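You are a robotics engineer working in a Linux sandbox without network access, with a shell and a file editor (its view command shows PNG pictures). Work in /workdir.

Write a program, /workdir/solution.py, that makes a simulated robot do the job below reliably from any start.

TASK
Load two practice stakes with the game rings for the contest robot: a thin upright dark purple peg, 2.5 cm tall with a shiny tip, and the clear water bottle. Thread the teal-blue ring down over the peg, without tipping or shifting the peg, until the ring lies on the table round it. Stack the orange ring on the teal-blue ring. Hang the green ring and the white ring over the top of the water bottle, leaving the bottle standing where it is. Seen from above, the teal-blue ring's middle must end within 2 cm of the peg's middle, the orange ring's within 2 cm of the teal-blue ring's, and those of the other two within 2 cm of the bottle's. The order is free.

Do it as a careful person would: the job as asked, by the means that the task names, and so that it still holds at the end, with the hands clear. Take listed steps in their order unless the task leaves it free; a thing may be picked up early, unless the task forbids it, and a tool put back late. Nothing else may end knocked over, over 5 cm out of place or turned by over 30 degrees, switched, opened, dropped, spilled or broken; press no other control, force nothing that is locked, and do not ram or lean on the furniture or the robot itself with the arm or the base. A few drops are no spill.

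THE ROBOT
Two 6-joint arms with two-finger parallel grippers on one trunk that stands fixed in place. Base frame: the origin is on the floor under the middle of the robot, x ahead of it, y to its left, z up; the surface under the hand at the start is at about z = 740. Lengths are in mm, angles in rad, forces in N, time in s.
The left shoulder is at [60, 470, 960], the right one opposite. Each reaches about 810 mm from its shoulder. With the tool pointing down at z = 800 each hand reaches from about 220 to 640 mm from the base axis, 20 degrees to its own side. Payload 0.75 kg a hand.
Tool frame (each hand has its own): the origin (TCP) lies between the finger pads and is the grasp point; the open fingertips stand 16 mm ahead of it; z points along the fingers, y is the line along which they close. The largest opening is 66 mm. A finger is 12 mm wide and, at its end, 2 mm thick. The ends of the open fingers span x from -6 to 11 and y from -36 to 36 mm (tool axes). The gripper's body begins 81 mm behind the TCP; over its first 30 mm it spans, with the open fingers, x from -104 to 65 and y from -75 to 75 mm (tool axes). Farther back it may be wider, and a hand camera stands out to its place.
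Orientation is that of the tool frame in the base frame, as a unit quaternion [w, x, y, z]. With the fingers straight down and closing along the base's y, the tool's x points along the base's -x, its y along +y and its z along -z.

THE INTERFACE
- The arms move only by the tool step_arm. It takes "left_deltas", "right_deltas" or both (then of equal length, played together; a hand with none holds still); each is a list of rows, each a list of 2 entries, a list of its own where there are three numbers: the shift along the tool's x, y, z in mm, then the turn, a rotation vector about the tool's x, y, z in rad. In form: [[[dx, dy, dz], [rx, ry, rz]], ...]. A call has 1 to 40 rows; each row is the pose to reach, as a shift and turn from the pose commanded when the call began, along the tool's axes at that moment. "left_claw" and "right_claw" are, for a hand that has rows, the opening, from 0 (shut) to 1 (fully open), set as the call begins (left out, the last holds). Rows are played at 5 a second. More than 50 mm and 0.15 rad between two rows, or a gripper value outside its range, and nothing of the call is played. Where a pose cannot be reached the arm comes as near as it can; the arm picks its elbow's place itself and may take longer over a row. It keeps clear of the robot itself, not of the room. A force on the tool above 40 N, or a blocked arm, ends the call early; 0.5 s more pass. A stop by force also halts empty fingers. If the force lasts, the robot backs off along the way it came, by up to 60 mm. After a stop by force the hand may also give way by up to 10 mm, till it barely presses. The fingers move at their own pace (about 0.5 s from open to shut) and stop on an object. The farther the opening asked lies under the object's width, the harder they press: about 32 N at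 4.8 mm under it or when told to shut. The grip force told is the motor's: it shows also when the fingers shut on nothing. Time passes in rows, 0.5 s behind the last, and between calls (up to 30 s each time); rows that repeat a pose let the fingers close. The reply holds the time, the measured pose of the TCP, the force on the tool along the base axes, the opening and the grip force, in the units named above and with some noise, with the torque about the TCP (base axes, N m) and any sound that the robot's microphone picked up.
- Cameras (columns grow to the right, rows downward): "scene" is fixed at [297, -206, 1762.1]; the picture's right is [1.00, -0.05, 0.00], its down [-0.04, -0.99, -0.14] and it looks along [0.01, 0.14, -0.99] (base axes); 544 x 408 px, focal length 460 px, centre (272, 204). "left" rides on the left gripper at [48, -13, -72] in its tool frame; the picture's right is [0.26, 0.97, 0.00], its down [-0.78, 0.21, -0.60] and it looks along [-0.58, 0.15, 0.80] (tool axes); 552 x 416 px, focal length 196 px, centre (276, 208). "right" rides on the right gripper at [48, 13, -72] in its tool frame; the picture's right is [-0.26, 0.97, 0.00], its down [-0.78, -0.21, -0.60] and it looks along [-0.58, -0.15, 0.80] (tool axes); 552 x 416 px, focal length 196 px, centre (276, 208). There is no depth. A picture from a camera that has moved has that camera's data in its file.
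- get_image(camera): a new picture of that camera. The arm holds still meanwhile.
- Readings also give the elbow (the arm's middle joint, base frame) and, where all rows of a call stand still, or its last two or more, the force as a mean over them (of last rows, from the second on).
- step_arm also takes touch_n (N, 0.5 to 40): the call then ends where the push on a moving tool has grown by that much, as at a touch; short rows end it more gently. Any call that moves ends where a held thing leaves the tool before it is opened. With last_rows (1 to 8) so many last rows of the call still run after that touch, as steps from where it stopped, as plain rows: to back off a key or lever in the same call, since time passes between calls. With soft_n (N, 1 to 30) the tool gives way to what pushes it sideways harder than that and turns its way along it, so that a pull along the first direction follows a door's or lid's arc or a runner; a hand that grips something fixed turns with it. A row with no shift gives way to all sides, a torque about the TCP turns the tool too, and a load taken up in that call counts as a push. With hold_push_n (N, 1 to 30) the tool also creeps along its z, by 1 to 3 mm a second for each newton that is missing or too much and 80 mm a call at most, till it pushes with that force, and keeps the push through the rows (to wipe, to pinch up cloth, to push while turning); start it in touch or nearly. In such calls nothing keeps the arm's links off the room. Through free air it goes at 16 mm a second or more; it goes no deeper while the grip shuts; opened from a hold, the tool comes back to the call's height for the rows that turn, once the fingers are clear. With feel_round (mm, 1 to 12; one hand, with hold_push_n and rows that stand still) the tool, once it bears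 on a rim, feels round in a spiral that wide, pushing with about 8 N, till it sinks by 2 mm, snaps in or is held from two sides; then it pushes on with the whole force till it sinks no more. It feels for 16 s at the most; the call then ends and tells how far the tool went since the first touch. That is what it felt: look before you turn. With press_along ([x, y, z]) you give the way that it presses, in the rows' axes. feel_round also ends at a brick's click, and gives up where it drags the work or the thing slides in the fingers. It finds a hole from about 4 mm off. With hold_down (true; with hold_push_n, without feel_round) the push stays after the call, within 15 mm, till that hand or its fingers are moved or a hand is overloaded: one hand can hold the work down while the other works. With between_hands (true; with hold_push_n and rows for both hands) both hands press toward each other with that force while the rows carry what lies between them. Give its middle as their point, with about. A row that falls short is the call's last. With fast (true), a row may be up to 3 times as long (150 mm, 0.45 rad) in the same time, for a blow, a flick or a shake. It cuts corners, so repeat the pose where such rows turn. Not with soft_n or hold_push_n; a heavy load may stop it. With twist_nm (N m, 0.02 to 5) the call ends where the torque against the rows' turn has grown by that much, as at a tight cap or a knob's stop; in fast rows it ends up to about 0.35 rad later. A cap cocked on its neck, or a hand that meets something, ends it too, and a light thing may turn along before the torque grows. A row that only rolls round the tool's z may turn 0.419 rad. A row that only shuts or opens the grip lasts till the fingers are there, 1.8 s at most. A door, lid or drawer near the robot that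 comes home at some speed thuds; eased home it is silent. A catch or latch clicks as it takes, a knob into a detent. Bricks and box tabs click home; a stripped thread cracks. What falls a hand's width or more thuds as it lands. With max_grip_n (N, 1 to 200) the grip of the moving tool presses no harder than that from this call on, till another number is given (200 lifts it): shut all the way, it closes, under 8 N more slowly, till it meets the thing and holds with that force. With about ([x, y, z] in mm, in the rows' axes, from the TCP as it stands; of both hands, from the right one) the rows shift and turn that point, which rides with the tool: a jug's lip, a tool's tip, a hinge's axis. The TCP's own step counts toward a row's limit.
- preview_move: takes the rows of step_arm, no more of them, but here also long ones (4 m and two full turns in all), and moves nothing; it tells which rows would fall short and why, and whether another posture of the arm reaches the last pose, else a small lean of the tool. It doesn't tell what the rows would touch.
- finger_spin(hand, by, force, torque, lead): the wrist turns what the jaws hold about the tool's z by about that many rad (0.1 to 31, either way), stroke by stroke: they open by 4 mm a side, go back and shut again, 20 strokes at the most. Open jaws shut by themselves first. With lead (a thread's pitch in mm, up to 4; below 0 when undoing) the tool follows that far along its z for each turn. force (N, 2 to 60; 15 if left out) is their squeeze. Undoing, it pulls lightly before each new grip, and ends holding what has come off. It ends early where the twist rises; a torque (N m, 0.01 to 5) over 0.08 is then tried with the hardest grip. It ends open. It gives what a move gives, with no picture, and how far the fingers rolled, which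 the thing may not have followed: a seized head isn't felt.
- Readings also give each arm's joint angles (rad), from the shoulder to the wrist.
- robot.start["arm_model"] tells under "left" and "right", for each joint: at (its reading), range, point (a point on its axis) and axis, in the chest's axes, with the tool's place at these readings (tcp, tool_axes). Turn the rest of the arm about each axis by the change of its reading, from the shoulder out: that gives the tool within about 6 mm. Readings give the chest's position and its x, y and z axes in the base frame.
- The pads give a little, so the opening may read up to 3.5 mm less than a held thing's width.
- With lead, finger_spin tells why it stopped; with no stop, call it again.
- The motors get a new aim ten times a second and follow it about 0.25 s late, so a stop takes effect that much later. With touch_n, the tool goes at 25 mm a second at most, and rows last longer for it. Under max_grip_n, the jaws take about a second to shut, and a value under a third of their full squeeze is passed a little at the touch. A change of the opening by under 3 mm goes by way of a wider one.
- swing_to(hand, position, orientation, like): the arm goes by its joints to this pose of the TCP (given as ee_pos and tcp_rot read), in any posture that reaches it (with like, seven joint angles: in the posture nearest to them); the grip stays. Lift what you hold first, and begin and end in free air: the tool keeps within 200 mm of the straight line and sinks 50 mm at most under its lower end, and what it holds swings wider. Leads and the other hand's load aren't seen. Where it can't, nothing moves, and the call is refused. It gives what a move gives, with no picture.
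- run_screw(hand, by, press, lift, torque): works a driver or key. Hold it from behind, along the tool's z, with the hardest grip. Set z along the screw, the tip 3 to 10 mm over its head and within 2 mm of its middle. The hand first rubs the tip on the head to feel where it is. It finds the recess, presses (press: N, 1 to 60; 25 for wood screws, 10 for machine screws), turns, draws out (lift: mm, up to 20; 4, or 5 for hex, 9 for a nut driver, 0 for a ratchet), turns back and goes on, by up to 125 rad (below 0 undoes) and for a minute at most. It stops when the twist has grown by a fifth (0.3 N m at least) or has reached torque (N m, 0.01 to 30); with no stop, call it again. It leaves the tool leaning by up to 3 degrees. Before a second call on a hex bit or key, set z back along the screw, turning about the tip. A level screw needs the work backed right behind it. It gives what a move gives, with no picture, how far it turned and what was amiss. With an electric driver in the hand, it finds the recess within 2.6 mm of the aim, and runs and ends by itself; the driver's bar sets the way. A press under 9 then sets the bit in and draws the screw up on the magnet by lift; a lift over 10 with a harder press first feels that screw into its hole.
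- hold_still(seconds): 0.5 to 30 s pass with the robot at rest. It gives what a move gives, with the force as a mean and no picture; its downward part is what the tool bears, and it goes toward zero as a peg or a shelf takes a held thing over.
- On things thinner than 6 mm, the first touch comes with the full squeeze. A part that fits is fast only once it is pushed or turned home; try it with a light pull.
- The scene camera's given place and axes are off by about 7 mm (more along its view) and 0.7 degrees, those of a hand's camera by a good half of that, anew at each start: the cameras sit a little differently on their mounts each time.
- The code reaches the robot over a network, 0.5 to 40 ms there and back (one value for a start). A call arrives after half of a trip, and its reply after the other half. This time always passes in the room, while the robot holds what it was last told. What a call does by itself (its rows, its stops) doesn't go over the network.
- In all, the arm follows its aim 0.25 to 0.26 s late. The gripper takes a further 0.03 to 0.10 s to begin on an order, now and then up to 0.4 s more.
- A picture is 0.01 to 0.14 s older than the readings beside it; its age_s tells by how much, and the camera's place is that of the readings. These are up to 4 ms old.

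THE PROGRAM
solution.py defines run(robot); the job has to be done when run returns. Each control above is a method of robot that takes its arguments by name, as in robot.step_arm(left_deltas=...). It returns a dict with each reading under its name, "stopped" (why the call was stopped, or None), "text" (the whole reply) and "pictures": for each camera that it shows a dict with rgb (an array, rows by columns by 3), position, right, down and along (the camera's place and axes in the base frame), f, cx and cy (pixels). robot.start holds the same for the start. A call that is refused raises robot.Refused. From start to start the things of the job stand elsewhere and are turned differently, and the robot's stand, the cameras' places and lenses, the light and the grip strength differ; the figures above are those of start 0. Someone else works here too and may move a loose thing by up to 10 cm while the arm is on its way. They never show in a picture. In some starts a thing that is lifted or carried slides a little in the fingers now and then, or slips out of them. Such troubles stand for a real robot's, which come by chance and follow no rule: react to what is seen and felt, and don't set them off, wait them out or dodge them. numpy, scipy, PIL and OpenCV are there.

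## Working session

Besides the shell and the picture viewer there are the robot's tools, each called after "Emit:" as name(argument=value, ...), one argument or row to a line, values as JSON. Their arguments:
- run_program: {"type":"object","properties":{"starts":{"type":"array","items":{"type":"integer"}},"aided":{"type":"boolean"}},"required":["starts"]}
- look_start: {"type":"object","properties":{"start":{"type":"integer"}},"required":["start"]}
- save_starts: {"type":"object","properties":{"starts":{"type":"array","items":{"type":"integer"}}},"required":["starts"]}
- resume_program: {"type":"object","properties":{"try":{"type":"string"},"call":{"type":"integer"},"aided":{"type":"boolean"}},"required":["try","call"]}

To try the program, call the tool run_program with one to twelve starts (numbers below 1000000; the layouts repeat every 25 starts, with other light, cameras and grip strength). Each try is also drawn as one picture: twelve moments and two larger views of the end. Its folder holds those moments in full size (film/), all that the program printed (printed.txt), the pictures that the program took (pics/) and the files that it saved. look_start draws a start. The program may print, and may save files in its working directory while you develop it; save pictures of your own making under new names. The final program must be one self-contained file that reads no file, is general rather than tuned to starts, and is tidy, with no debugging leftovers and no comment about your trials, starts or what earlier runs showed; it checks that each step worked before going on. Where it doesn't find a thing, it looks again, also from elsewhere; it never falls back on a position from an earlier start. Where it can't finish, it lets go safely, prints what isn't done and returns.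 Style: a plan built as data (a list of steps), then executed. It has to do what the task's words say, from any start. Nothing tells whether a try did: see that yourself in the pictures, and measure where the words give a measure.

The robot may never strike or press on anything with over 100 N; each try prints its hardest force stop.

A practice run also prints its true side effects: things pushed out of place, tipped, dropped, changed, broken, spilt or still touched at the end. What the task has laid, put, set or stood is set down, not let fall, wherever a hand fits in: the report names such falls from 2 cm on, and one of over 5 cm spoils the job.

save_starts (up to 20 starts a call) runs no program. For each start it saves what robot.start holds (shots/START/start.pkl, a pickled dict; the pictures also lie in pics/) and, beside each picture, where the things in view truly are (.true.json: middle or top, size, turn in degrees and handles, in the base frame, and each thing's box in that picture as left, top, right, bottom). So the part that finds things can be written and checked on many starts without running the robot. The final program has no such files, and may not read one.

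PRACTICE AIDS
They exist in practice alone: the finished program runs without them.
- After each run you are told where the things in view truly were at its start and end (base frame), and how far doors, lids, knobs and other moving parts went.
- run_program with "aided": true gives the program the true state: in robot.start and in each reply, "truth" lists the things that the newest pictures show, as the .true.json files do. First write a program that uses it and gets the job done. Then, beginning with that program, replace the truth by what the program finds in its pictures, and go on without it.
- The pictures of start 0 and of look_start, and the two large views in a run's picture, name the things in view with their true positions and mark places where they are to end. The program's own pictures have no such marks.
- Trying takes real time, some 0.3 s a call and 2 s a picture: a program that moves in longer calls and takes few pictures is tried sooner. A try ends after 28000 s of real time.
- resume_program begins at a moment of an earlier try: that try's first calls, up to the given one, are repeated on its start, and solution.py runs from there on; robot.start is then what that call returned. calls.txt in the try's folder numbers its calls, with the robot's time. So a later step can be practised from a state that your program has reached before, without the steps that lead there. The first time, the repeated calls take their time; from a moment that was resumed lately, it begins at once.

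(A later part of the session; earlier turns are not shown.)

```bash
cd /workdir/dev && cat p2_arm.py dbg.py build.sh
```

```text
# ------------------------------------------------------------------------------ moving

Pose = namedtuple("Pose", "position axes")


class Trouble(Exception):
    """A part of the job did not work as meant."""


class NoWay(Trouble):
    """A hand cannot get to a pose; nothing has moved."""


def about(axis, angles):
    """Rotations about a coordinate axis, one for each angle."""
    return turn(np.reshape(angles, (-1, 1)) * np.eye(3)[axis])


def eased(count):
    """Shares of a way that start and end gently."""
    time = np.arange(1, count + 1) / count
    return 0.3 * time + 0.7 * time ** 2 * (3 - 2 * time)


def raised(pose, up=0.0, back=0.0):
    """A pose shifted upward and backward along its fingers."""
    return Pose(pose.position + up * UP - back * pose.axes[..., 2], pose.axes)


def picture_axes(picture):
    return np.array([picture[key] for key in ("right", "down", "along")])


class SceneCamera:
    """The fixed camera. Its errors are a shift and a turn."""

    ERROR_SPREAD = np.array([8.0, 8.0, 10.0, 0.012, 0.012, 0.012])
    ERROR_DRIFT = np.zeros(6)
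    name = "scene"

    def __init__(self, robot, arms):
        self.robot, self.arms, self.given = robot, arms, robot.start["pictures"]["scene"]
        self.errors = np.zeros(6)

    def camera(self, errors):
        return self.given["position"] + errors[:3], picture_axes(self.given) @ turn(errors[3:])

    def view(self, picture):
        """The picture with its place in the base frame and the arms masked."""
        view = View(picture, *self.camera(self.errors))
        for arm in self.arms:
            middles, radii = arm.body(arm.joints, arm.held)
            view.hide_balls(middles[0], radii)
        return view


class Arm:
    """One arm: its geometry, its readings, its gripper and its camera.

    Joints are listed as turret, shoulder, elbow, forearm roll, wrist bend and hand roll.
    Its errors are the angles by which the joints truly stand beyond their readings.
    """

    ERROR_SPREAD = np.array([0.035, 0.012, 0.012, 0.08, 0.025, 0.04])
    ERROR_DRIFT = np.array([0.0015, 0.001, 0.001, 0.002, 0.002, 0.002])

    def __init__(self, robot, name, readings):
        self.robot, self.name, self.readings = robot, name, readings
        self.side = 1 if name == "right" else -1  # the side of the tool's y that has the camera
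        model = robot.start["arm_model"][name]
        points = np.array(model["point"])
        upper = points[3] - points[1]
        self.shoulder = points[1] + robot.start["chest position"]
        self.upper = np.linalg.norm(upper)
        self.crank = np.arcsin(np.linalg.norm(upper[:2]) / self.upper) * np.sign(upper[0]) - model["at"][1]
        self.forearm = np.linalg.norm(points[5] - points[3])
        self.hand = np.linalg.norm(model["tcp"] - points[5])
        self.limits = np.delete(np.array(model["range"]), 2, 0)
        self.limits[4, 0] = 0.15  # never through the straight wrist
        self.errors = np.zeros(6)
        self.slack = np.zeros(6)  # how far the command is ahead of each joint
        self.held = None  # the ring in the fingers, in tool axes
        picture = robot.start["pictures"][name]
        position, axes = self.pose
        self.given_mount = (picture["position"] - position) @ axes, picture_axes(picture) @ axes
        self.mount, self.mount_share = self.given_mount, 0.0
        self.find_camera(picture)

    @property
    def read_joints(self):
        w, x, y, z = self.readings[self.name + "_tcp_rot"]
        axes = Rotation.from_quat([x, y, z, w]).as_matrix()
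        return self.inverse(Pose(np.array(self.readings[self.name + "_ee_pos"]), axes))[0][0]

    @property
    def joints(self):
        return self.read_joints + self.errors

    @property
    def pose(self):
        return self.pose_at(self.joints)

    @property
    def gap(self):
        return self.readings[self.name + "_finger_gap"]

    def forward(self, joints):
        """Tool poses and elbow places for rows of joint angles."""
        turret, shoulder, elbow, roll, bend, spin = np.atleast_2d(joints).T
        upper = about(2, turret) @ about(1, shoulder + self.crank)
        forearm = about(2, turret) @ about(1, shoulder + elbow)
        axes = forearm @ about(2, roll) @ about(1, bend) @ about(2, spin)
        elbows = self.shoulder + self.upper * upper[:, :, 2]
        positions = elbows + self.forearm * forearm[:, :, 2] + self.hand * axes[:, :, 2]
        return Pose(positions, axes), elbows

    def pose_at(self, joints):
        (positions, axes), _ = self.forward(joints)
        return Pose(positions[0], axes[0])

    def inverse(self, poses):
        """Joint angles for tool poses, and the angle left to the nearest limit (below 0: out of reach)."""
        axes = poses.axes.reshape(-1, 3, 3)
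        wrists = poses.position.reshape(-1, 3) - self.hand * axes[:, :, 2] - self.shoulder
        turret = np.arctan2(wrists[:, 1], wrists[:, 0])
        stretch = np.linalg.norm(wrists, axis=1)
        slope = np.arccos(wrists[:, 2] / stretch)

        def corner(near, far):
            return np.arccos(np.clip((near ** 2 + stretch ** 2 - far ** 2) / (2 * near * stretch), -1, 1))

        shoulder = slope - corner(self.upper, self.forearm) - self.crank
        forearm = slope + corner(self.forearm, self.upper)
        rest = np.swapaxes(about(2, turret) @ about(1, forearm), 1, 2) @ axes
        joints = np.column_stack([turret, shoulder, forearm - shoulder,
                                  np.arctan2(rest[:, 1, 2], rest[:, 0, 2]),
                                  np.arccos(np.clip(rest[:, 2, 2], -1, 1)),
                                  np.arctan2(rest[:, 2, 1], -rest[:, 2, 0])])
        read = joints - self.errors
        room = np.minimum(read - self.limits[:, 0], self.limits[:, 1] - read).min(1)
        return joints, np.minimum(room, (self.upper + self.forearm - 4 - stretch) / 100)

    def line(self, begin, end, pace):
        """Joint rows along a straight line, or None where it leaves the arm's reach."""
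        rotvec = Rotation.from_matrix(end.axes @ begin.axes.T).as_rotvec()
        way = end.position - begin.position
        rows = max(np.linalg.norm(way) / pace, np.linalg.norm(rotvec) / 0.07)
        shares = eased(int(rows) + 1)[:, None]
        joints, room = self.inverse(Pose(begin.position + shares * way, turn(shares * rotvec) @ begin.axes))
        jump = np.abs(np.diff(np.vstack([self.inverse(begin)[0], joints]), axis=0)).max()
        return joints if room.min() > -0.02 and jump < 1.0 else None

    def swing(self, begin, end, pace):
        """Joint rows between two postures."""
        poses, _ = self.forward(begin + np.linspace(0, 1, 12)[:, None] * (end - begin))
        length = np.linalg.norm(np.diff(poses.position, axis=0), axis=1).sum()
        angle = Rotation.from_matrix(poses.axes[1:] @ np.swapaxes(poses.axes[:-1], 1, 2)).magnitude().sum()
        return begin + eased(int(max(length / pace, angle / 0.1)) + 1)[:, None] * (end - begin)

    def step(self, rows, **options):
        try:
            reply = self.robot.step_arm(**{self.name + "_deltas": rows}, **options)
        except self.robot.Refused as refusal:
            raise Trouble(f"the {self.name} hand's move was refused: {refusal}")
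        self.readings.update(reply)
        if reply["stopped"]:
            self.slack[:] = 0
            raise Trouble(f"the {self.name} hand was stopped: {reply['stopped']}")

    def follow(self, path):
        """Move along joint rows, leading each joint by the play that its friction causes."""
        path = path - self.errors
        while len(path):
            begin = before = self.read_joints
            slack = self.slack
            last = base = self.pose_at(begin + slack)
            rows = []
            while len(path) and len(rows) < 30:
                goal, path = path[0], path[1:]
                reach = apart(self.pose_at(goal).position, self.shoulder)
                play = np.array([0.0025, 4e-5 * reach, 0.006, 0.003, 0.004, 0.004])
                slack = np.clip(slack + 12 * (goal - before), -play, play)
                aim = self.pose_at(goal + slack)
                rows += self.rows_between(base, last, aim)
                before, last = goal, aim
            self.step(rows[:38] + rows[-1:] * (0 if len(path) else 2))
            now = self.read_joints
            sliding = (np.abs(slack) > 0.99 * play) & ((now - begin) * np.sign(slack) > 0.003)
            self.slack = np.where(sliding, slack, np.clip(slack + before - now, -play, play))

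    @staticmethod
    def rows_between(base, begin, end):
        """Rows from one aim to the next, as shifts and turns from a base pose."""
        way = end.position - begin.position
        rotvec = Rotation.from_matrix(end.axes @ begin.axes.T).as_rotvec()
        count = int(max(np.linalg.norm(way) / 45, np.linalg.norm(rotvec) / 0.14)) + 1
        rows = []
        for share in np.arange(1, count + 1) / count:
            shift = (begin.position + share * way - base.position) @ base.axes
            turned = Rotation.from_matrix(base.axes.T @ turn(share * rotvec) @ begin.axes).as_rotvec()
            rows.append([shift.tolist(), turned.tolist()])
        return rows

    def move(self, goal, pace=8.0, within=np.inf):
        """Go straight to a pose, and correct until the tool is within a distance of it."""
        for _ in range(3):
            path = self.line(self.pose, goal, pace)
            if path is None:
                raise NoWay(f"the {self.name} hand cannot reach {np.round(goal.position)}")
            self.follow(path)
            miss = np.linalg.norm(self.pose.position - goal.position)
            trace(" move", self.name, goal.position, "err", self.pose.position - goal.position, self.readings[self.name + "_wrist_force"])  #DBG
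            if miss < within:
                return
        if miss > 3 * within:
            raise Trouble(f"the {self.name} hand stays {miss:.0f} mm off its aim")

    def set_gap(self, gap):
        self.step([[[0.0] * 3, [0.0] * 3]] * 4, **{self.name + "_claw": gap / FULL_GAP})

    def find_camera(self, picture):
        """Locate the camera against the fingertips, and keep the best fit so far."""
        fit = find_mount(View(picture, *self.given_mount), self.gap)
        if fit.share > max(self.mount_share, 0.5):
            self.mount, self.mount_share = fit.value, fit.share
        trace(" mount", self.name, fit.share, fit.value[0])  #DBG

    def camera(self, errors):
        position, axes = self.pose_at(self.read_joints + errors)
        return position + axes @ self.mount[0], self.mount[1] @ axes.T

    def view(self, picture):
        """The hand camera's picture with its place in the base frame and the fingers masked."""
        view = View(picture, *self.camera(self.errors))
        position, axes = self.pose
        for side in (-1, 1):
            view.hide(position + finger_corners(self.gap, side) @ axes.T)
        return view

    def in_sight(self, poses, points):
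        """For each of some poses, the share of some points that the camera sees past the hand and its load."""
        view = self.view(self.robot.start["pictures"][self.name])
        if self.held is not None:
            view.hide_ring(self.in_base(self.held))
        position, axes = self.pose
        from_here = position + (points - poses.position[:, None]) @ poses.axes @ axes.T
        return sample(view.clear, view.project(from_here)).mean(1)

    def in_tool(self, ring):
        position, axes = self.pose
        return Ring((ring.centre - position) @ axes, ring.normal @ axes)

    def in_base(self, ring):
        position, axes = self.pose
        return Ring(position + axes @ ring.centre, axes @ ring.normal)

    def make_grip(self, lean, tip):
        """Where a ring sits in tool axes when the hand leans away from its middle and tips sideways."""
        normal = np.array([np.sin(tip) * np.cos(lean), self.side * np.sin(lean), -np.cos(tip) * np.cos(lean)])
        depth = (TUBE_RADIUS - 1 - (TUBE_RADIUS + 2.6) * np.sin(lean) - 5 * abs(np.sin(tip))) / -normal[2]
        return Ring(np.array([2.7, 0, FINGERTIP - depth]) + RING_RADIUS * self.inward(normal), normal)

    def inward(self, normal):
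        """In tool axes, the way from the fingers to the middle of a ring with this normal."""
        return unit(self.side * (np.array([0.0, 1.0, 0.0]) - normal[1] * normal))

    def pose_for(self, grip, centre, heading, normal=UP):
        """The pose that has a gripped ring at a place, its middle lying toward the heading."""
        inward = self.inward(grip.normal)
        level = np.array([inward, np.cross(grip.normal, inward), grip.normal])
        axes = turn_between(UP, normal) @ about(2, heading) @ level
        axes = axes if np.ndim(heading) else axes[0]
        return Pose(centre - axes @ grip.centre, axes)

    def body(self, joints, carried=None):
        """Balls that cover the hand, its load and the forearm: middles for each posture, and radii."""
        balls = [(50, 13 * self.side, -80, 20), (-55, 0, -115, 28), (-88, 0, -112, 34),
                 (0, 0, -140, 38), (0, 0, -200, 45)]
        for side in (-1, 1):
            balls += [(2, 22 * side, 10, 6), (0, 28 * side, -12, 13), (0, 36 * side, -40, 23),
                      (0, 50 * side, -95, 30), (0, 17 * side, -95, 30)]
        if carried is not None:
            balls += [(*point, TUBE_RADIUS) for point in carried.centre + RING_RADIUS * circle(10, carried.normal)]
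        balls = np.array(balls, float)
        (positions, axes), elbows = self.forward(joints)
        hand = positions[:, None] + balls[:, :3] @ np.swapaxes(axes, 1, 2)
        shares = np.linspace(0.2, 1.0, 5)[:, None]
        forearm = hand[:, 4:5] + shares * (elbows[:, None] - hand[:, 4:5])
        return np.concatenate([hand, forearm], 1), np.concatenate([balls[:, 3], [38, 38, 38, 45, 50]])


import pickle
np.set_printoptions(precision=1, suppress=True, linewidth=220)
LOG = []
import sys
TRACE = open("trace.txt", "w") if __name__ != "lib" else sys.stdout


def trace(*a):
    print(f"[{len(LOG)}]", *[round(float(x), 2) if isinstance(x, (float, np.floating)) else x for x in a], file=TRACE, flush=True)


def true_of(name):
    for kind, kw, r in reversed(LOG):
        if r.get("truth"):
            rings = [t for t in r["truth"] if t["name"] == "game ring"]
            if name in RINGS:
                return (np.array(rings[RINGS.index(name)]["centre"]), rings[RINGS.index(name)]["tilt"]) if len(rings) == 4 else [(t["centre"], t["tilt"]) for t in rings]
            t = [t for t in r["truth"] if t["name"][:3] == {"peg": "ste", "bottle": "lid"}[name]]
            return (np.array(t[0]["centre"]), t[0]["tilt"]) if t else None


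def off_true(name, place):
    t = true_of(name) if LOG else None
    if not isinstance(t, tuple): return ""
    return f"off {place - t[0] + {'peg': 12.5, 'bottle': -6.5}.get(name, 0.3) * UP}" + (f" tilt {t[1]}" if t[1] else "")


class Recorder:
    def __init__(self, robot):
        self.r, self.start, self.Refused = robot, robot.start, robot.Refused

    def __getattr__(self, k):
        def call(**kw):
            r = getattr(self.r, k)(**kw)
            LOG.append((k, kw, r))
            return r
        return call


if "run" in globals():
    _run = run

    def run(robot):
        try:
            _run(Recorder(robot))
        finally:
            pickle.dump((robot.start, LOG), open("log.pkl", "wb"))
#!/bin/bash
# build.sh [final]: dev build keeps the #DBG lines and records all calls
cd /workdir/dev
cat p[0-9]_*.py dbg.py > lib.py
if [ "$1" = final ]; then cat p[0-9]_*.py | grep -v '#DBG' > ../solution.py; else cp lib.py ../solution.py; fi
```

```bash
cd /workdir/dev && cat p3_room.py
```

```text
# ------------------------------------------------------------------------------ keeping track

class Map:
    """A Kalman filter over the errors of all cameras and the places of all things."""

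    SURPRISE = 30.0  # squared misfit, in standard deviations, at which a thing counts as moved

    def __init__(self, eyes):
        spreads = np.concatenate([eye.ERROR_SPREAD for eye in eyes] + [np.zeros(3 * len(LEVELS))])
        self.state, self.covariance = np.zeros(len(spreads)), np.diag(spreads ** 2)
        self.slots = {eye.name: 6 * k + np.arange(6) for k, eye in enumerate(eyes)}
        self.slots.update({name: 6 * len(eyes) + 3 * k + np.arange(3) for k, name in enumerate(LEVELS)})
        self.eyes, self.known = eyes, set()
        self.normals = {}  # of the rings that do not lie flat on the table

    def __contains__(self, name):
        return name in self.known

    def __getitem__(self, name):
        if name not in self.known:
            raise Trouble(f"the {TITLES[name]} is lost")
        return self.state[self.slots[name]]

    def ring(self, name):
        return Ring(self[name], self.normals.get(name, UP))

    def forget(self, name):
        self.known.discard(name)

    def put(self, name, place, doubt, normal=None):
        """Start anew with a thing's place. With a normal it is a ring that is off the table."""
        slot = self.slots[name]
        self.normals.pop(name, None)
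        if normal is not None:
            self.normals[name] = normal
        self.state[slot] = [*place[:2], LEVELS[name] if normal is None else place[2]]
        self.covariance[slot] = self.covariance[:, slot] = 0
        self.covariance[slot, slot] = np.square([doubt, doubt, 1.0 if normal is None else doubt])
        self.known.add(name)

    def drift(self, eye):
        """Allow for errors that change from one posture to the next."""
        slot = self.slots[eye.name]
        self.covariance[slot, slot] += eye.ERROR_DRIFT ** 2

    def observe(self, eye, view, name, fit):
        """Take in a sighting; returns whether it could be made to agree with the rest."""
        point, normal = fit.value if name in RINGS else (fit.value, None)
        if name in self.known:
            self.covariance[self.slots[name][:2], self.slots[name][:2]] += 0.5
            if self.update(eye, view, name, fit):
                return True
        before = self.state.copy(), self.covariance.copy(), set(self.known), dict(self.normals)
        sure = name in RINGS and fit.share > 0.75 and np.linalg.norm(point - view.origin) < 280
        for lying in [None, normal] if sure else [None]:
            self.put(name, point, 100.0, lying)
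            if self.update(eye, view, name, fit):
                trace(" anew", name, self[name], lying)  #DBG
                return True
        self.state, self.covariance, self.known, self.normals = before
        return False

    def update(self, eye, view, name, fit):
        point, normal = fit.value if name in RINGS else (fit.value, None)
        flat = normal is not None and name not in self.normals
        distance, sight = np.linalg.norm(point - view.origin), unit(point - view.origin)
        depth_doubt = {"peg": 300.0, "bottle": 2.0 + (distance / 120) ** 3}.get(name, 1.0 + (distance / 190) ** 3)
        size = 5 if flat else 3
        noise = 4 * fit.covariance[:size, :size]
        noise[:3, :3] += (0.5 + distance / 350) ** 2 * np.eye(3) + depth_doubt ** 2 * np.outer(sight, sight)
        noise[3:, 3:] += (0.012 + (distance / 1400) ** 2) ** 2 * np.eye(size - 3)
        noise *= (1 + 4 * (1 - fit.share)) ** 2

        def misfit(x):
            origin, axes = eye.camera(x[:6])
            turned = view.axes.T @ axes
            miss = (x[6:] - origin) @ turned.T - (point - view.origin)
            return np.append(miss, -(normal @ turned)[:2]) if flat else miss

        slot = np.concatenate([self.slots[eye.name], self.slots[name]])
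        x = prior = self.state[slot]
        for _ in range(3):
            miss = misfit(x)
            slope = np.column_stack([(misfit(x + nudge) - miss) / 1e-4 for nudge in 1e-4 * np.eye(9)])
            miss = miss + slope @ (prior - x)
            link = self.covariance[:, slot] @ slope.T
            weight = np.linalg.inv(slope @ link[slot] + noise)
            change = -link @ weight @ miss
            x = prior + change[slot]
        trace(f"  {eye.name[0]} {name} d{distance:.0f} s{fit.share:.2f} n{fit.count} chi{miss @ weight @ miss:.0f}", x[6:], off_true(name, x[6:]))  #DBG
        if miss @ weight @ miss > self.SURPRISE:
            return False
        self.state = self.state + change
        self.covariance = self.covariance - link @ weight @ link.T
        for each in self.eyes:
            each.errors = self.state[self.slots[each.name]]
        if name in self.normals and distance < 280:
            self.normals[name] = normal
        return True


# ------------------------------------------------------------------------------ planning

# Boxes that the arms keep out of: their own base plate, the desk lamp's shade, and the tall
# things along the back of the table.
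KEEP_OUT = np.array([[[-300, -620, 785], [180, 620, 835]],
                     [[535, 395, 1030], [900, 900, 1500]],
                     [[680, -900, 740], [1200, 900, 1030]]], float)
HEADINGS = np.radians(np.arange(-180, 180, 10.0))
CLUTTER_HEIGHT = 25.0
SAFE = 45.0  # clearance beyond which more brings no gain
UNFIT = 50.0  # cost from which a pose is not used


class Planner:
    """Chooses poses and ways that keep the arms clear of the things on the map."""

    def __init__(self, things):
        self.things = things

    def balls(self, ignore):
        balls = [(0, 0, 0, 0)]
        for name in self.things.known - set(ignore):
            place = self.things[name]
            if name == "bottle":
                balls += [(*(place - UP * depth), BOTTLE_RADIUS + 3) for depth in range(75, 210, 25)]
                balls += [(*(place - UP * 12), 21), (*(place - UP * 42), 26)]
            elif name == "peg":
                balls.append((*(place + UP * 12), 18))
            else:
                balls += [(*point, TUBE_RADIUS) for point in place + RING_RADIUS * circle(10)]
        return np.array(balls, float)

    def clearance(self, arm, joints, ignore=(), carried=None, at_work=False):
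        """The least distance between the arm and anything known, for each posture.

        At work, the fingers and their load may come down to the table.
        """
        middles, radii = arm.body(joints, carried)
        balls = self.balls(ignore)
        gaps = (cdist(middles.reshape(-1, 3), balls[:, :3]) - balls[:, 3]).min(1).reshape(middles.shape[:2])
        for low, high in KEEP_OUT:
            beyond = np.maximum(low - middles, middles - high)
            gaps = np.minimum(gaps, np.linalg.norm(np.maximum(beyond, 0), axis=2) + np.minimum(beyond.max(2), 0))
        above_clutter = middles[..., 2] - TABLE - CLUTTER_HEIGHT
        gaps = np.minimum(gaps, np.where(at_work & (radii < 25), np.inf, above_clutter))
        return (gaps - radii).min(1)

    def costs(self, arm, stations, ignore, carried=None):
        """How unfit each heading is at the worst of some stations: out of reach, near a limit or a thing."""
        costs, spins = [], []
        for poses in stations:
            joints, room = arm.inverse(poses)
            clearance = self.clearance(arm, joints, ignore, carried, at_work=True)
            costs.append(12 * ramp(clearance, SAFE, 0) ** 2 + 4 * ramp(room, 0.3, 0) ** 2 + 0.4 * joints[:, 3] ** 2
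                         + UNFIT * ((room < 0.03) | (clearance < 3)))
            spins.append(joints[:, 5])
        return np.max(costs, 0) + UNFIT * (np.ptp(spins, axis=0) > 1.5)

    def pick_costs(self, arm, grip, name):
        """Cost of taking a ring from each heading; a leaning one is best taken by its high side."""
        ring = self.things.ring(name)
        poses = arm.pose_for(grip, ring.centre, HEADINGS, ring.normal)
        stations = poses, raised(poses, back=40), raised(poses, up=70, back=40)
        return self.costs(arm, stations, [name]) + 0.3 * (poses.position[:, 2].max() - poses.position[:, 2])

    def place_costs(self, arm, grip, seat):
        """Cost of bringing a ring down to a seat from each heading."""
        poses = arm.pose_for(grip, seat.centre, HEADINGS)
        stations = poses, raised(poses, up=40, back=40), raised(poses, up=seat.depth + 35)
        return self.costs(arm, stations, seat.touches, grip)

    def vantages(self, arm, name, pose):
        """Poses at and round a given one from which the hand camera sees a thing, the best first."""
        steps = np.arange(-140.0, 141.0, 20.0)
        shifts = np.stack(np.meshgrid(steps, steps, [0.0, 45.0, 90.0]), -1).reshape(-1, 3)
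        poses = Pose(pose.position + shifts, np.tile(pose.axes, (len(shifts), 1, 1)))
        shape = {"peg": 12 * UP + rims((24, 0)), "bottle": rims((24, 0), (24, -20))}.get(name, rims((50, 0), (25, 0)))
        costs = (self.costs(arm, [poses], [], arm.held) + np.linalg.norm(shifts, axis=1) / 20
                 + 30 * (1 - arm.in_sight(poses, self.things[name] + shape)))
        while costs.min() < UNFIT:
            best = costs.argmin()
            yield Pose(poses.position[best], pose.axes)
            costs[np.linalg.norm(shifts - shifts[best], axis=1) < 90] = UNFIT

    def route(self, arm, goal):
        """Joint rows to a posture by the lowest clear way: up, across and down."""
        ends = arm.pose, arm.pose_at(goal)
        needed = min(SAFE, self.clearance(arm, np.array([arm.joints, goal]), carried=arm.held).min() - 3)
        best, best_clearance = None, -np.inf
        for height, pull in product((0, 860, 920, 980, 1050, 1100), (0, 70, 140)):
            tops = []
            for position, axes in ends:
                inward = unit((arm.shoulder - position) * [1, 1, 0])
                tops.append(Pose(position + max(height - position[2], 0) * UP
                                 + inward * np.clip(apart(position, arm.shoulder) - 380, 0, pull), axes))
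            up, down = arm.line(ends[0], tops[0], 20), arm.line(tops[1], ends[1], 20)
            if up is None or down is None:
                continue
            path = np.vstack([up, arm.swing(up[-1], arm.inverse(tops[1])[0][0], 22), down])
            clearance = self.clearance(arm, path, carried=arm.held).min()
            if clearance > best_clearance + 1:
                best, best_clearance = path, clearance
            if clearance >= needed:
                break
        trace(" route", arm.name, height, pull, best_clearance, needed)  #DBG
        if best_clearance < min(needed, 5):
            raise NoWay(f"the {arm.name} hand has no clear way")
        return best
```

```bash
cd /workdir/dev && cat p4_job.py
```

```text
# ------------------------------------------------------------------------------ the job

Step = namedtuple("Step", "ring stake after")
PLAN = [Step("teal", "peg", after=None),
        Step("orange", "peg", after="teal"),
        Step("green", "bottle", after=None),
        Step("white", "bottle", after=None)]

# Where a ring's middle is let go, how far under the stake's top that is, the thing that is
# watched on the way down, and the things that the hand may come close to there.
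Seat = namedtuple("Seat", "centre depth guide touches")

ROUNDS = 3
TRIES = 2  # of a step in each round
PARKED = np.array([0.0, -0.45, 1.75, 0.0, 1.8, 0.0])
LEANS, TIPS = (0.42, 0.55, 0.66), (0.0, 0.25, -0.25, 0.5)
PICK_GAP, RELEASE_GAP = 42.0, 31.0
HELD_GAPS = (19.0, 30.0)
HANG_DEPTH = 36.0  # under the lid's top: the inner finger just clears the bottle's shoulder
CENTRED = 14.0
SURVEY = {"left": [(330, 150), (470, 120), (450, 330), (290, 340)],
          "right": [(330, -120), (470, -120), (450, -330), (290, -340)]}


class Job:
    def __init__(self, robot):
        self.robot = robot
        readings = dict(robot.start)
        self.arms = [Arm(robot, name, readings) for name in ("left", "right")]
        self.scene = SceneCamera(robot, self.arms)
        self.things = Map([self.scene, *self.arms])
        self.planner = Planner(self.things)
        self.loads = {"peg": [], "bottle": []}  # the rings on each stake, from the bottom up
        self.carried = None  # the name of the ring in a hand
        self.hunches = []  # places where the peg may stand
        self.spots = []  # places where a ring has lain, and so could lie again

    # Looking

    def look(self, eye, picture=None):
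        """Take a picture into the map, near things first; returns the names of those that it shows."""
        if picture is None:
            picture = self.robot.get_image(camera=eye.name)["pictures"][eye.name]
        if eye in self.arms and eye.held is None and eye.mount_share < 0.9:
            eye.find_camera(picture)
        view = eye.view(picture)
        if eye in self.arms and eye.held is not None:
            self.see_held(eye, view)
        self.things.drift(eye)
        rings = sorted(set(RINGS) - {self.carried},
                       key=lambda name: (-self.things[name][2] if name in self.things else 0, name))
        seen = set()
        for name in ("bottle", *rings, "peg"):
            fit = self.sight(view, name)
            if fit is not None and self.things.observe(eye, view, name, fit):
                seen.add(name)
                if name == "bottle":
                    view.hide(fit.value + LID)
                elif name in RINGS:
                    view.hide_ring(fit.value)
                view.origin, view.axes = eye.camera(eye.errors)
        trace(" look", eye.name, sorted(seen), np.degrees(eye.errors) if eye in self.arms else eye.errors * [1, 1, 1, 57, 57, 57])  #DBG
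        return seen

    def sight(self, view, name):
        known = name in self.things
        if name == "bottle":
            return find_lid(view, self.things[name] if known else None)
        if name in RINGS:
            return find_ring(view, name, self.things.ring(name) if known else None)
        if not known:
            self.hunches += peg_hunches(view)[:4]
            return None
        foot = self.things[name]
        plain = not self.loads[name] and sample(view.clear, view.project(foot + PEG)[None]).min() > 0.9
        return find_peg(view, foot, 140.0 if plain else 15.0)

    def see_held(self, arm, view):
        """Measure how the ring sits in the fingers now, and mask it."""
        if not HELD_GAPS[0] < arm.gap < HELD_GAPS[1]:
            raise Trouble(f"the {TITLES[self.carried]} is no longer between the fingers")
        fit = fit_ring(view, self.carried, arm.in_base(arm.held), (10, 10, 10), 0.25, 7.0)
        trace(" held", fit.share, fit.count, arm.in_tool(fit.value).centre, arm.in_tool(fit.value).normal * 57.3, off_true(self.carried, fit.value.centre), "gap", arm.gap)  #DBG
        if fit.share < 0.5:
            raise Trouble(f"the {TITLES[self.carried]} does not sit in the fingers as it should")
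        arm.held = arm.in_tool(fit.value)
        view.hide_ring(fit.value)

    def seek(self, arm, name, pose, looks=4):
        """Get a close sight of a thing from a pose or, failing that, from round about it."""
        for vantage in islice(self.planner.vantages(arm, name, pose), looks):
            try:
                self.travel(arm, vantage)
            except NoWay:
                continue
            if name in self.look(arm):
                return
        self.things.forget(name)
        raise Trouble(f"the {TITLES[name]} is not to be seen where it was")

    def locate(self, name):
        """Make sure that a thing is on the map: by the fixed camera, else by a sweep of the hands."""
        if self.is_found(name):
            return
        self.overlook()
        for arm in self.arms:
            for x, y in SURVEY[arm.name]:
                if self.is_found(name):
                    return
                try:
                    self.travel(arm, self.watching(arm, np.array([x, y, LEVELS["bottle"] + 70])))
                except NoWay:
                    continue
                self.look(arm)
        if not self.is_found(name):
            raise Trouble(f"the {TITLES[name]} is nowhere to be seen")

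    def is_found(self, name):
        """Whether a thing is on the map. The peg gets there by a close look at its likeliest places."""
        for _ in range(2):
            if name != "peg" or name in self.things or not self.hunches:
                break
            scores, feet = (np.array(column) for column in zip(*self.hunches))
            votes = (cdist(feet, feet) < 35) @ scores ** 2 + scores ** 2
            foot = feet[votes.argmax()]
            trace(" hunch", foot, votes.max(), off_true("peg", foot))  #DBG
            if votes.max() < 0.03:
                break
            self.hunches = [item for item in self.hunches if apart(item[1], foot) > 35]
            self.things.put(name, foot, 15.0)
            arm = min(self.arms, key=lambda arm: apart(arm.shoulder, foot))
            try:
                self.seek(arm, name, self.watching(arm, foot + 110 * UP), looks=2)
            except Trouble as trouble:
                print(trouble)
        return name in self.things

    def watching(self, arm, point):
        """A handy pose with the fingers near a point and the camera looking down."""
        poses = arm.pose_for(arm.make_grip(LEANS[0], 0.1), point, HEADINGS)
        best = self.planner.costs(arm, [poses], []).argmin()
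        return Pose(poses.position[best], poses.axes[best])

    def overlook(self):
        """Take both arms out of the way and look with the fixed camera."""
        for arm in self.arms:
            self.park(arm)
        return self.look(self.scene)

    # Moving

    def park(self, arm):
        if np.abs(arm.joints - PARKED).max() > 0.25:
            arm.follow(self.planner.route(arm, PARKED))

    def travel(self, arm, pose):
        for other in self.arms:
            if other is not arm:
                self.park(other)
        joints, room = arm.inverse(pose)
        if room[0] <= 0:
            raise NoWay(f"the {arm.name} hand cannot reach {np.round(pose.position)}")
        arm.follow(self.planner.route(arm, joints[0]))

    def best_heading(self, costs, what):
        if costs.min() >= UNFIT:
            raise Trouble(f"the hand has no room to {what}")
        return HEADINGS[costs.argmin()]

    def choose(self, name, seats):
        """The cheapest way to take a ring to one of some seats, as cost, hand, grip and seat."""
        options = []
        for arm, lean, tip in product(self.arms, LEANS, TIPS):
            grip = arm.make_grip(lean, tip)
            cost = self.planner.pick_costs(arm, grip, name).min() + 3 * abs(tip) + 12 * (lean - LEANS[0])
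            options += [(cost + self.planner.place_costs(arm, grip, seat).min(), arm, grip, seat) for seat in seats]
        return min(options, key=lambda option: option[0])

    def pick(self, arm, name, grip):
        arm.set_gap(PICK_GAP)
        for _ in range(3):
            ring = self.things.ring(name)
            heading = self.best_heading(self.planner.pick_costs(arm, grip, name), f"take the {TITLES[name]}")
            self.seek(arm, name, raised(arm.pose_for(grip, ring.centre, heading, ring.normal), up=70, back=40))
            if apart(self.things[name], ring.centre) < 20:
                break
        for back in (40, 8, 0):
            ring = self.things.ring(name)
            pose = raised(arm.pose_for(grip, ring.centre, heading, ring.normal), back=back)
            arm.move(pose, within=3.0)
            if name not in self.look(arm) or np.linalg.norm(self.things[name] - ring.centre) > 10:
                raise Trouble(f"the {TITLES[name]} is no longer where the hand was going")
        ring = self.things.ring(name)
        arm.set_gap(0)
        if not HELD_GAPS[0] < arm.gap < HELD_GAPS[1]:
            arm.set_gap(PICK_GAP)
            raise Trouble(f"the fingers missed the {TITLES[name]}")
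        if name not in self.things.normals:
            self.spots.append(ring.centre)
        self.things.forget(name)
        self.carried, arm.held = name, grip
        arm.move(raised(arm.pose, up=LEVELS[name] + 65 - min(ring.centre[2], LEVELS[name])))
        self.look(arm)

    def seat_on(self, stake):
        """Where the next ring on a stake is let go."""
        below = self.loads[stake]
        guide = below[-1] if below and stake == "peg" else stake
        top = self.things[stake][2] + (PEG_HEIGHT if stake == "peg" else 0.0)
        if below:
            height = self.things[below[-1]][2] + 2 * TUBE_RADIUS + 1.5
        else:
            height = top - HANG_DEPTH if stake == "bottle" else TABLE + TUBE_RADIUS + 1.0
        return Seat(np.append(self.things[guide][:2], height), top - height, guide, [stake, *below])

    def table_seats(self, name):
        return [Seat(spot + UP, 0.0, None, [name]) for spot in self.spots]

    def bring(self, arm, stake):
        """Carry the ring to a stake and down over it, watching the stake all the way."""
        for _ in range(3):
            seat = self.seat_on(stake)
            heading = self.best_heading(self.planner.place_costs(arm, arm.held, seat), f"load the {TITLES[stake]}")
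            self.seek(arm, seat.guide, raised(arm.pose_for(arm.held, seat.centre, heading), up=seat.depth + 35))
            if apart(self.seat_on(stake).centre, seat.centre) < 15 and self.thread(arm, stake, heading):
                return
        raise Trouble(f"the ring does not get in line with the {TITLES[stake]}")

    def thread(self, arm, stake, heading):
        """Lower the ring in stages; returns False, with the ring clear again, if it is out of line."""
        seat = self.seat_on(stake)
        ups = sorted({seat.depth + 35, seat.depth + 16, max(seat.depth - 4, 0.0), 0.0}, reverse=True)
        for up in ups:
            centre = seat.centre + up * UP
            if stake == "bottle":  # leave the inner finger its share of the room
                centre = centre - 2.5 * np.array([np.cos(heading), np.sin(heading), 0.0])
            arm.move(arm.pose_for(arm.held, centre, heading), within=2.0)
            if up == ups[0]:
                continue
            seen = self.look(arm)
            seat = self.seat_on(stake)
            ring = arm.in_base(arm.held)
            trace(" thread", up, ring.centre - seat.centre, ring.normal * 57.3, true_of(self.carried), true_of(stake))  #DBG
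            in_the_hole = stake != "bottle" or up > seat.depth or stake in seen
            if apart(ring.centre, seat.centre) > 8 or ring.normal[2] < np.cos(0.2) or not in_the_hole:
                arm.move(raised(arm.pose, up=ups[0] - up))
                return False
        return True

    def let_go(self, arm, on_table):
        """Open the fingers a little and draw them out along their own line."""
        name, ring = self.carried, arm.in_base(arm.held)
        arm.set_gap(RELEASE_GAP)
        self.carried = arm.held = None
        self.things.put(name, ring.centre, 8.0, None if on_table else UP)
        arm.move(raised(arm.pose, back=35), pace=6.0)

    def set_down(self, arm, seats):
        """Lay the carried ring on the table at the handiest of some seats."""
        seat = min(seats, key=lambda seat: self.planner.place_costs(arm, arm.held, seat).min())
        heading = self.best_heading(self.planner.place_costs(arm, arm.held, seat), "lay the ring down")
        pose = arm.pose_for(arm.held, seat.centre, heading)
        self.travel(arm, raised(pose, up=65))
        arm.move(pose, within=3.0)
        self.let_go(arm, on_table=True)

    def recover(self):
        """After trouble: lay down what is still held, and look at the table anew."""
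        for arm in self.arms:
            if arm.held is not None and arm.gap < HELD_GAPS[0] / 2:
                self.carried = arm.held = None
            if np.abs(arm.joints - PARKED).max() > 0.25:
                arm.move(raised(arm.pose, back=30) if arm.held is None else raised(arm.pose, up=30))
            if arm.held is not None:
                self.set_down(arm, self.table_seats(self.carried))
        self.overlook()

    # The steps

    def holds(self, step):
        """Whether the map has a ring where its step wants it."""
        if step.ring not in self.things or step.stake not in self.things:
            return False
        ring, stake = self.things[step.ring], self.things[step.stake]
        if step.stake == "bottle":
            return apart(ring, stake) < CENTRED and -90 < ring[2] - stake[2] < 5
        if step.after is None:
            return apart(ring, stake) < CENTRED and ring[2] < TABLE + TUBE_RADIUS + 5
        return (step.after in self.loads[step.stake] and apart(ring, self.things[step.after]) < CENTRED
                and abs(ring[2] - TABLE - 3 * TUBE_RADIUS) < 7)

    def review(self):
        """Bring the list of loaded rings in line with the map."""
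        for step in PLAN:
            load = self.loads[step.stake]
            if self.holds(step) and step.ring not in load:
                load.append(step.ring)
            elif not self.holds(step) and step.ring in load:
                load.remove(step.ring)

    def is_done(self, step):
        return step.ring in self.loads[step.stake]

    def do(self, step):
        self.locate(step.stake)
        self.locate(step.ring)
        cost, arm, grip, seat = self.choose(step.ring, [self.seat_on(step.stake)])
        trace("STEP", step, arm.name, cost, grip.normal * 57.3)  #DBG
        if cost >= UNFIT:
            raise Trouble(f"no hand can take the {TITLES[step.ring]} to the {TITLES[step.stake]}")
        self.pick(arm, step.ring, grip)
        self.bring(arm, step.stake)
        self.let_go(arm, on_table=step.stake == "peg" and step.after is None)
        self.seek(arm, step.ring, raised(arm.pose, up=50))
        trace("LEFT", true_of(step.ring), true_of(step.stake))  #DBG
        if not self.holds(step):
            raise Trouble(f"the {TITLES[step.ring]} did not stay on the {TITLES[step.stake]}")

    def attempt(self, action, *arguments):
        """Carry out an action; after trouble, tell it and get the hands free again."""
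        for action, arguments in ((action, arguments), (self.recover, ()), (self.recover, ())):
            try:
                action(*arguments)
                break
            except Trouble as trouble:
                print("Trouble:", trouble)
                trace("TROUBLE", trouble)  #DBG
        self.review()


def run(robot):
    job = Job(robot)
    for eye in (job.scene, *job.arms):
        job.look(eye, robot.start["pictures"][eye.name])
    job.attempt(job.overlook)
    for _ in range(ROUNDS):
        for step in PLAN:
            for _ in range(TRIES):
                if not job.is_done(step) and step.after in (None, *job.loads[step.stake]):
                    job.attempt(job.do, step)
        job.attempt(job.overlook)
        if all(map(job.is_done, PLAN)):
            print("All four rings are on their stakes.")
            return
    for step in PLAN:
        if not job.is_done(step):
            print(f"Not done: the {TITLES[step.ring]} is not on the {TITLES[step.stake]}.")
```

View /workdir/start0/pics/000_scene.png

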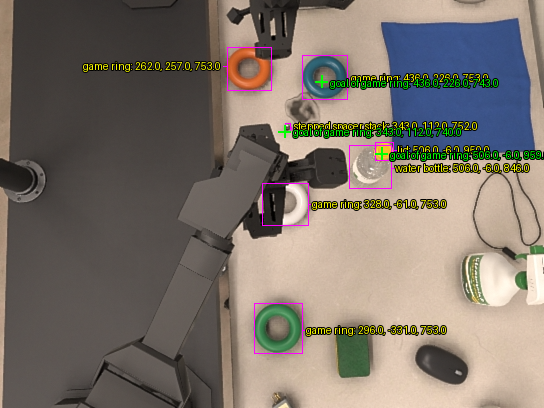

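```bash
cd /workdir && ls && ls runs 2>/dev/null; ls -d */ ; cat dev/common.py dev/show.py dev/replay.py dev/t_park.py dev/t_hole.py; cat shots/0/*scene*.true.json 2>/dev/null | head -c 3000; ls shots/0 shots/0/pics
```

```text
dev
pics
runs
shots
solution.py
start0
003_start4
004_start2
004_start20
004_start7
005_start7
006_start11
006_start7
007_start7
dev/
pics/
runs/
shots/
start0/
import pickle, json, numpy as np, cv2
def load(s):
    d=pickle.load(open(f'/workdir/shots/{s}/start.pkl','rb'))
    t={c:json.load(open(f'/workdir/shots/{s}/pics/000_{c}.true.json'))['things'] for c in ('scene','left','right')}
    return d,t
def layout(s):
    out={}
    for k in (s%25,s%25+25):
        try: d,t=load(k)
        except FileNotFoundError: continue
        for c in t:
            rings=[x for x in t[c] if x['name']=='game ring']
            if len(rings)==4:
                for n,x in zip(('teal','orange','green','white'),rings): out.setdefault(n,np.array(x['centre']))
            for x in t[c]:
                if x['name'][:3]=='ste': out.setdefault('peg',np.r_[x['centre'][:2],740])
                if x['name'] in('lid','water bottle'): out.setdefault('bottle',np.r_[x['centre'][:2],956])
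    return out
import sys,pickle,numpy as np,cv2
run=sys.argv[1]; start,LOG=pickle.load(open(f'/workdir/runs/{run}/log.pkl','rb'))
ims=[]
for i in map(int,sys.argv[2:]):
    if i==0: pic=start['pictures']['scene']
    else:
        j=i-1
        while LOG[j][0]!='get_image': j+=1
        pic=LOG[j][2]['pictures'][LOG[j][1]['camera']]; i=j+1
    im=np.zeros((416,552,3),np.uint8); r=pic['rgb']; im[:r.shape[0],:r.shape[1]]=r
    cv2.putText(im,str(i),(4,16),0,.55,(255,0,0),2); ims.append(im)
while len(ims)%3: ims.append(ims[0]*0)
cv2.imwrite('/workdir/dev/h.png',np.vstack([np.hstack(ims[i:i+3]) for i in range(0,len(ims),3)])[...,::-1])
"""Re-run the program's perception on a logged run: yields (index, job) by feeding logged replies."""
import sys,pickle; sys.path.insert(0,'/workdir/dev')
import numpy as np, importlib.util
class Stop(Exception): pass
class Player:
    class Refused(Exception): pass
    def __init__(s,run,upto):
        s.start,s.LOG=pickle.load(open(f'/workdir/runs/{run}/log.pkl','rb')); s.i=0; s.upto=upto
    def __getattr__(s,k):
        def call(**kw):
            if s.i>=s.upto: raise Stop()
            kk,kw2,r=s.LOG[s.i]; s.i+=1
            assert kk==k,(s.i,kk,k)
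            return r
        return call
def views(run,upto):
    """Runs the run's own solution.py against its log; returns what each look saw."""
    import os; os.chdir('/tmp')
    spec=importlib.util.spec_from_file_location('sol',f'/workdir/runs/{run}/solution.py'); m=importlib.util.module_from_spec(spec); spec.loader.exec_module(m)
    m.trace=lambda *a:None; m.off_true=lambda *a:''; P=Player(run,upto); out={}
    orig=m.Job.sight
    def sight(self,view,name):
        e=out.setdefault(P.i,dict(pic=P.LOG[P.i-1][2]['pictures'][P.LOG[P.i-1][1]['camera']] if P.i else None,truth=P.LOG[P.i-1][2].get('truth') if P.i else None))
        e[name]=dict(origin=view.origin.copy(),axes=view.axes.copy(),clear=view.clear.astype(bool),place=self.things[name].copy() if name in self.things else None)
        return orig(self,view,name)
    m.Job.sight=sight
    try: (m._run if hasattr(m,'_run') else m.run)(P)
    except Stop: pass
    return out
if __name__=='__main__':
    out=views(sys.argv[1],int(sys.argv[2])); pickle.dump(out,open(f'/workdir/dev/looks_{sys.argv[1]}.pkl','wb')); print(sorted(out))
import sys,time; sys.path.insert(0,'/workdir/dev')
from common import *
import lib; from lib import *
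from t_err import Fake
lib.trace=lambda *a:None
pts=np.stack(np.meshgrid(np.arange(230,620,30.),np.arange(-360,380,30.),[750.]),-1).reshape(-1,3)
for s in range(25):
    d,t=load(s); job=Job(Fake(d)); pic=d['pictures']['scene']; line=f"{s:2} {np.array(pic['position']).round()}"
    if s==0:
        a=job.arms[0]; print(a.limits,a.upper,a.forearm,a.hand)
    for q in ([0,-.45,1.75,0,1.8,0],[0,-1.0,2.2,0,1.6,0],[.8,-.8,2.1,0,1.6,0],[-.8,-.8,2.1,0,1.6,0],[1.4,-.8,2.1,0,1.6,0]):
        line+=' |'
        for a in job.arms:
            qq=np.array(q)*[-a.side,1,1,1,1,1]
            if s==0: print(a.name,q,a.pose_at(qq).position,a.forward(qq)[1],job.planner.clearance(a,qq))
            v=View(pic); m,r=a.body(qq); v.hide_balls(m[0],r*1.3); line+=f' {100-100*sample(v.clear,v.project(pts[v.shows(pts)])[None]).mean():3.0f}'
    print(line)
import sys,pickle; sys.path.insert(0,'/workdir/dev')
import numpy as np
import lib; from lib import *
L=pickle.load(open('looks_007_start7.pkl','rb')); ims=[]
def mk(e,name):
    v=View(e['pic'],e[name]['origin'],e[name]['axes']); v.clear=e[name]['clear'].astype(np.float32); return v
for i in (78,83,85,160,162,171):
    e=L[i]; v=mk(e,'bottle'); top=e['bottle']['place']; like=v.likeness('lid')
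    yellow = v.light @ np.float32([0.5, 0.5, -1.0])
    for nm,img in(('y',yellow),('rgb',v.rgb),('like',cv2.GaussianBlur(v.saturation,(0,0),.5))):
        f=fit_body(v,img,LID,top,(30,30,15),7.0,like); print(i,nm,f.value-top,round(f.share,2),f.count)
    pts,n,_=silhouette(v,top+LID); px=v.project(pts); c=px.mean(0); h=65
    im=(e['pic']['rgb']*(0.55+0.45*v.clear[...,None])).astype(np.uint8); im=cv2.resize(cv2.getRectSubPix(im,(2*h,2*h),tuple(c)),None,fx=4,fy=4,interpolation=cv2.INTER_CUBIC)
    for p in px: cv2.circle(im,tuple(((p-c+h)*4).astype(int).tolist()),2,(255,0,0),-1)
    ims.append(im)
cv2.imwrite('h.png',np.vstack([np.hstack(ims[:3]),np.hstack(ims[3:6])])[...,::-1])
for i in(26,30,32,36,55,61):
    e=L[i]; v=mk(e,'peg'); foot=e['peg']['place']; f=fit_body(v,-v.value,PEG,foot,(10,10,.5),5.0); print(i,'peg',f.value-foot,round(f.share,2),f.count,peg_score(v,f.value))
shots/0:
pics
start.pkl

shots/0/pics:
000_left.json
000_left.png
000_left.true.json
000_right.json
000_right.png
000_right.true.json
000_scene.json
000_scene.png
000_scene.true.json
```

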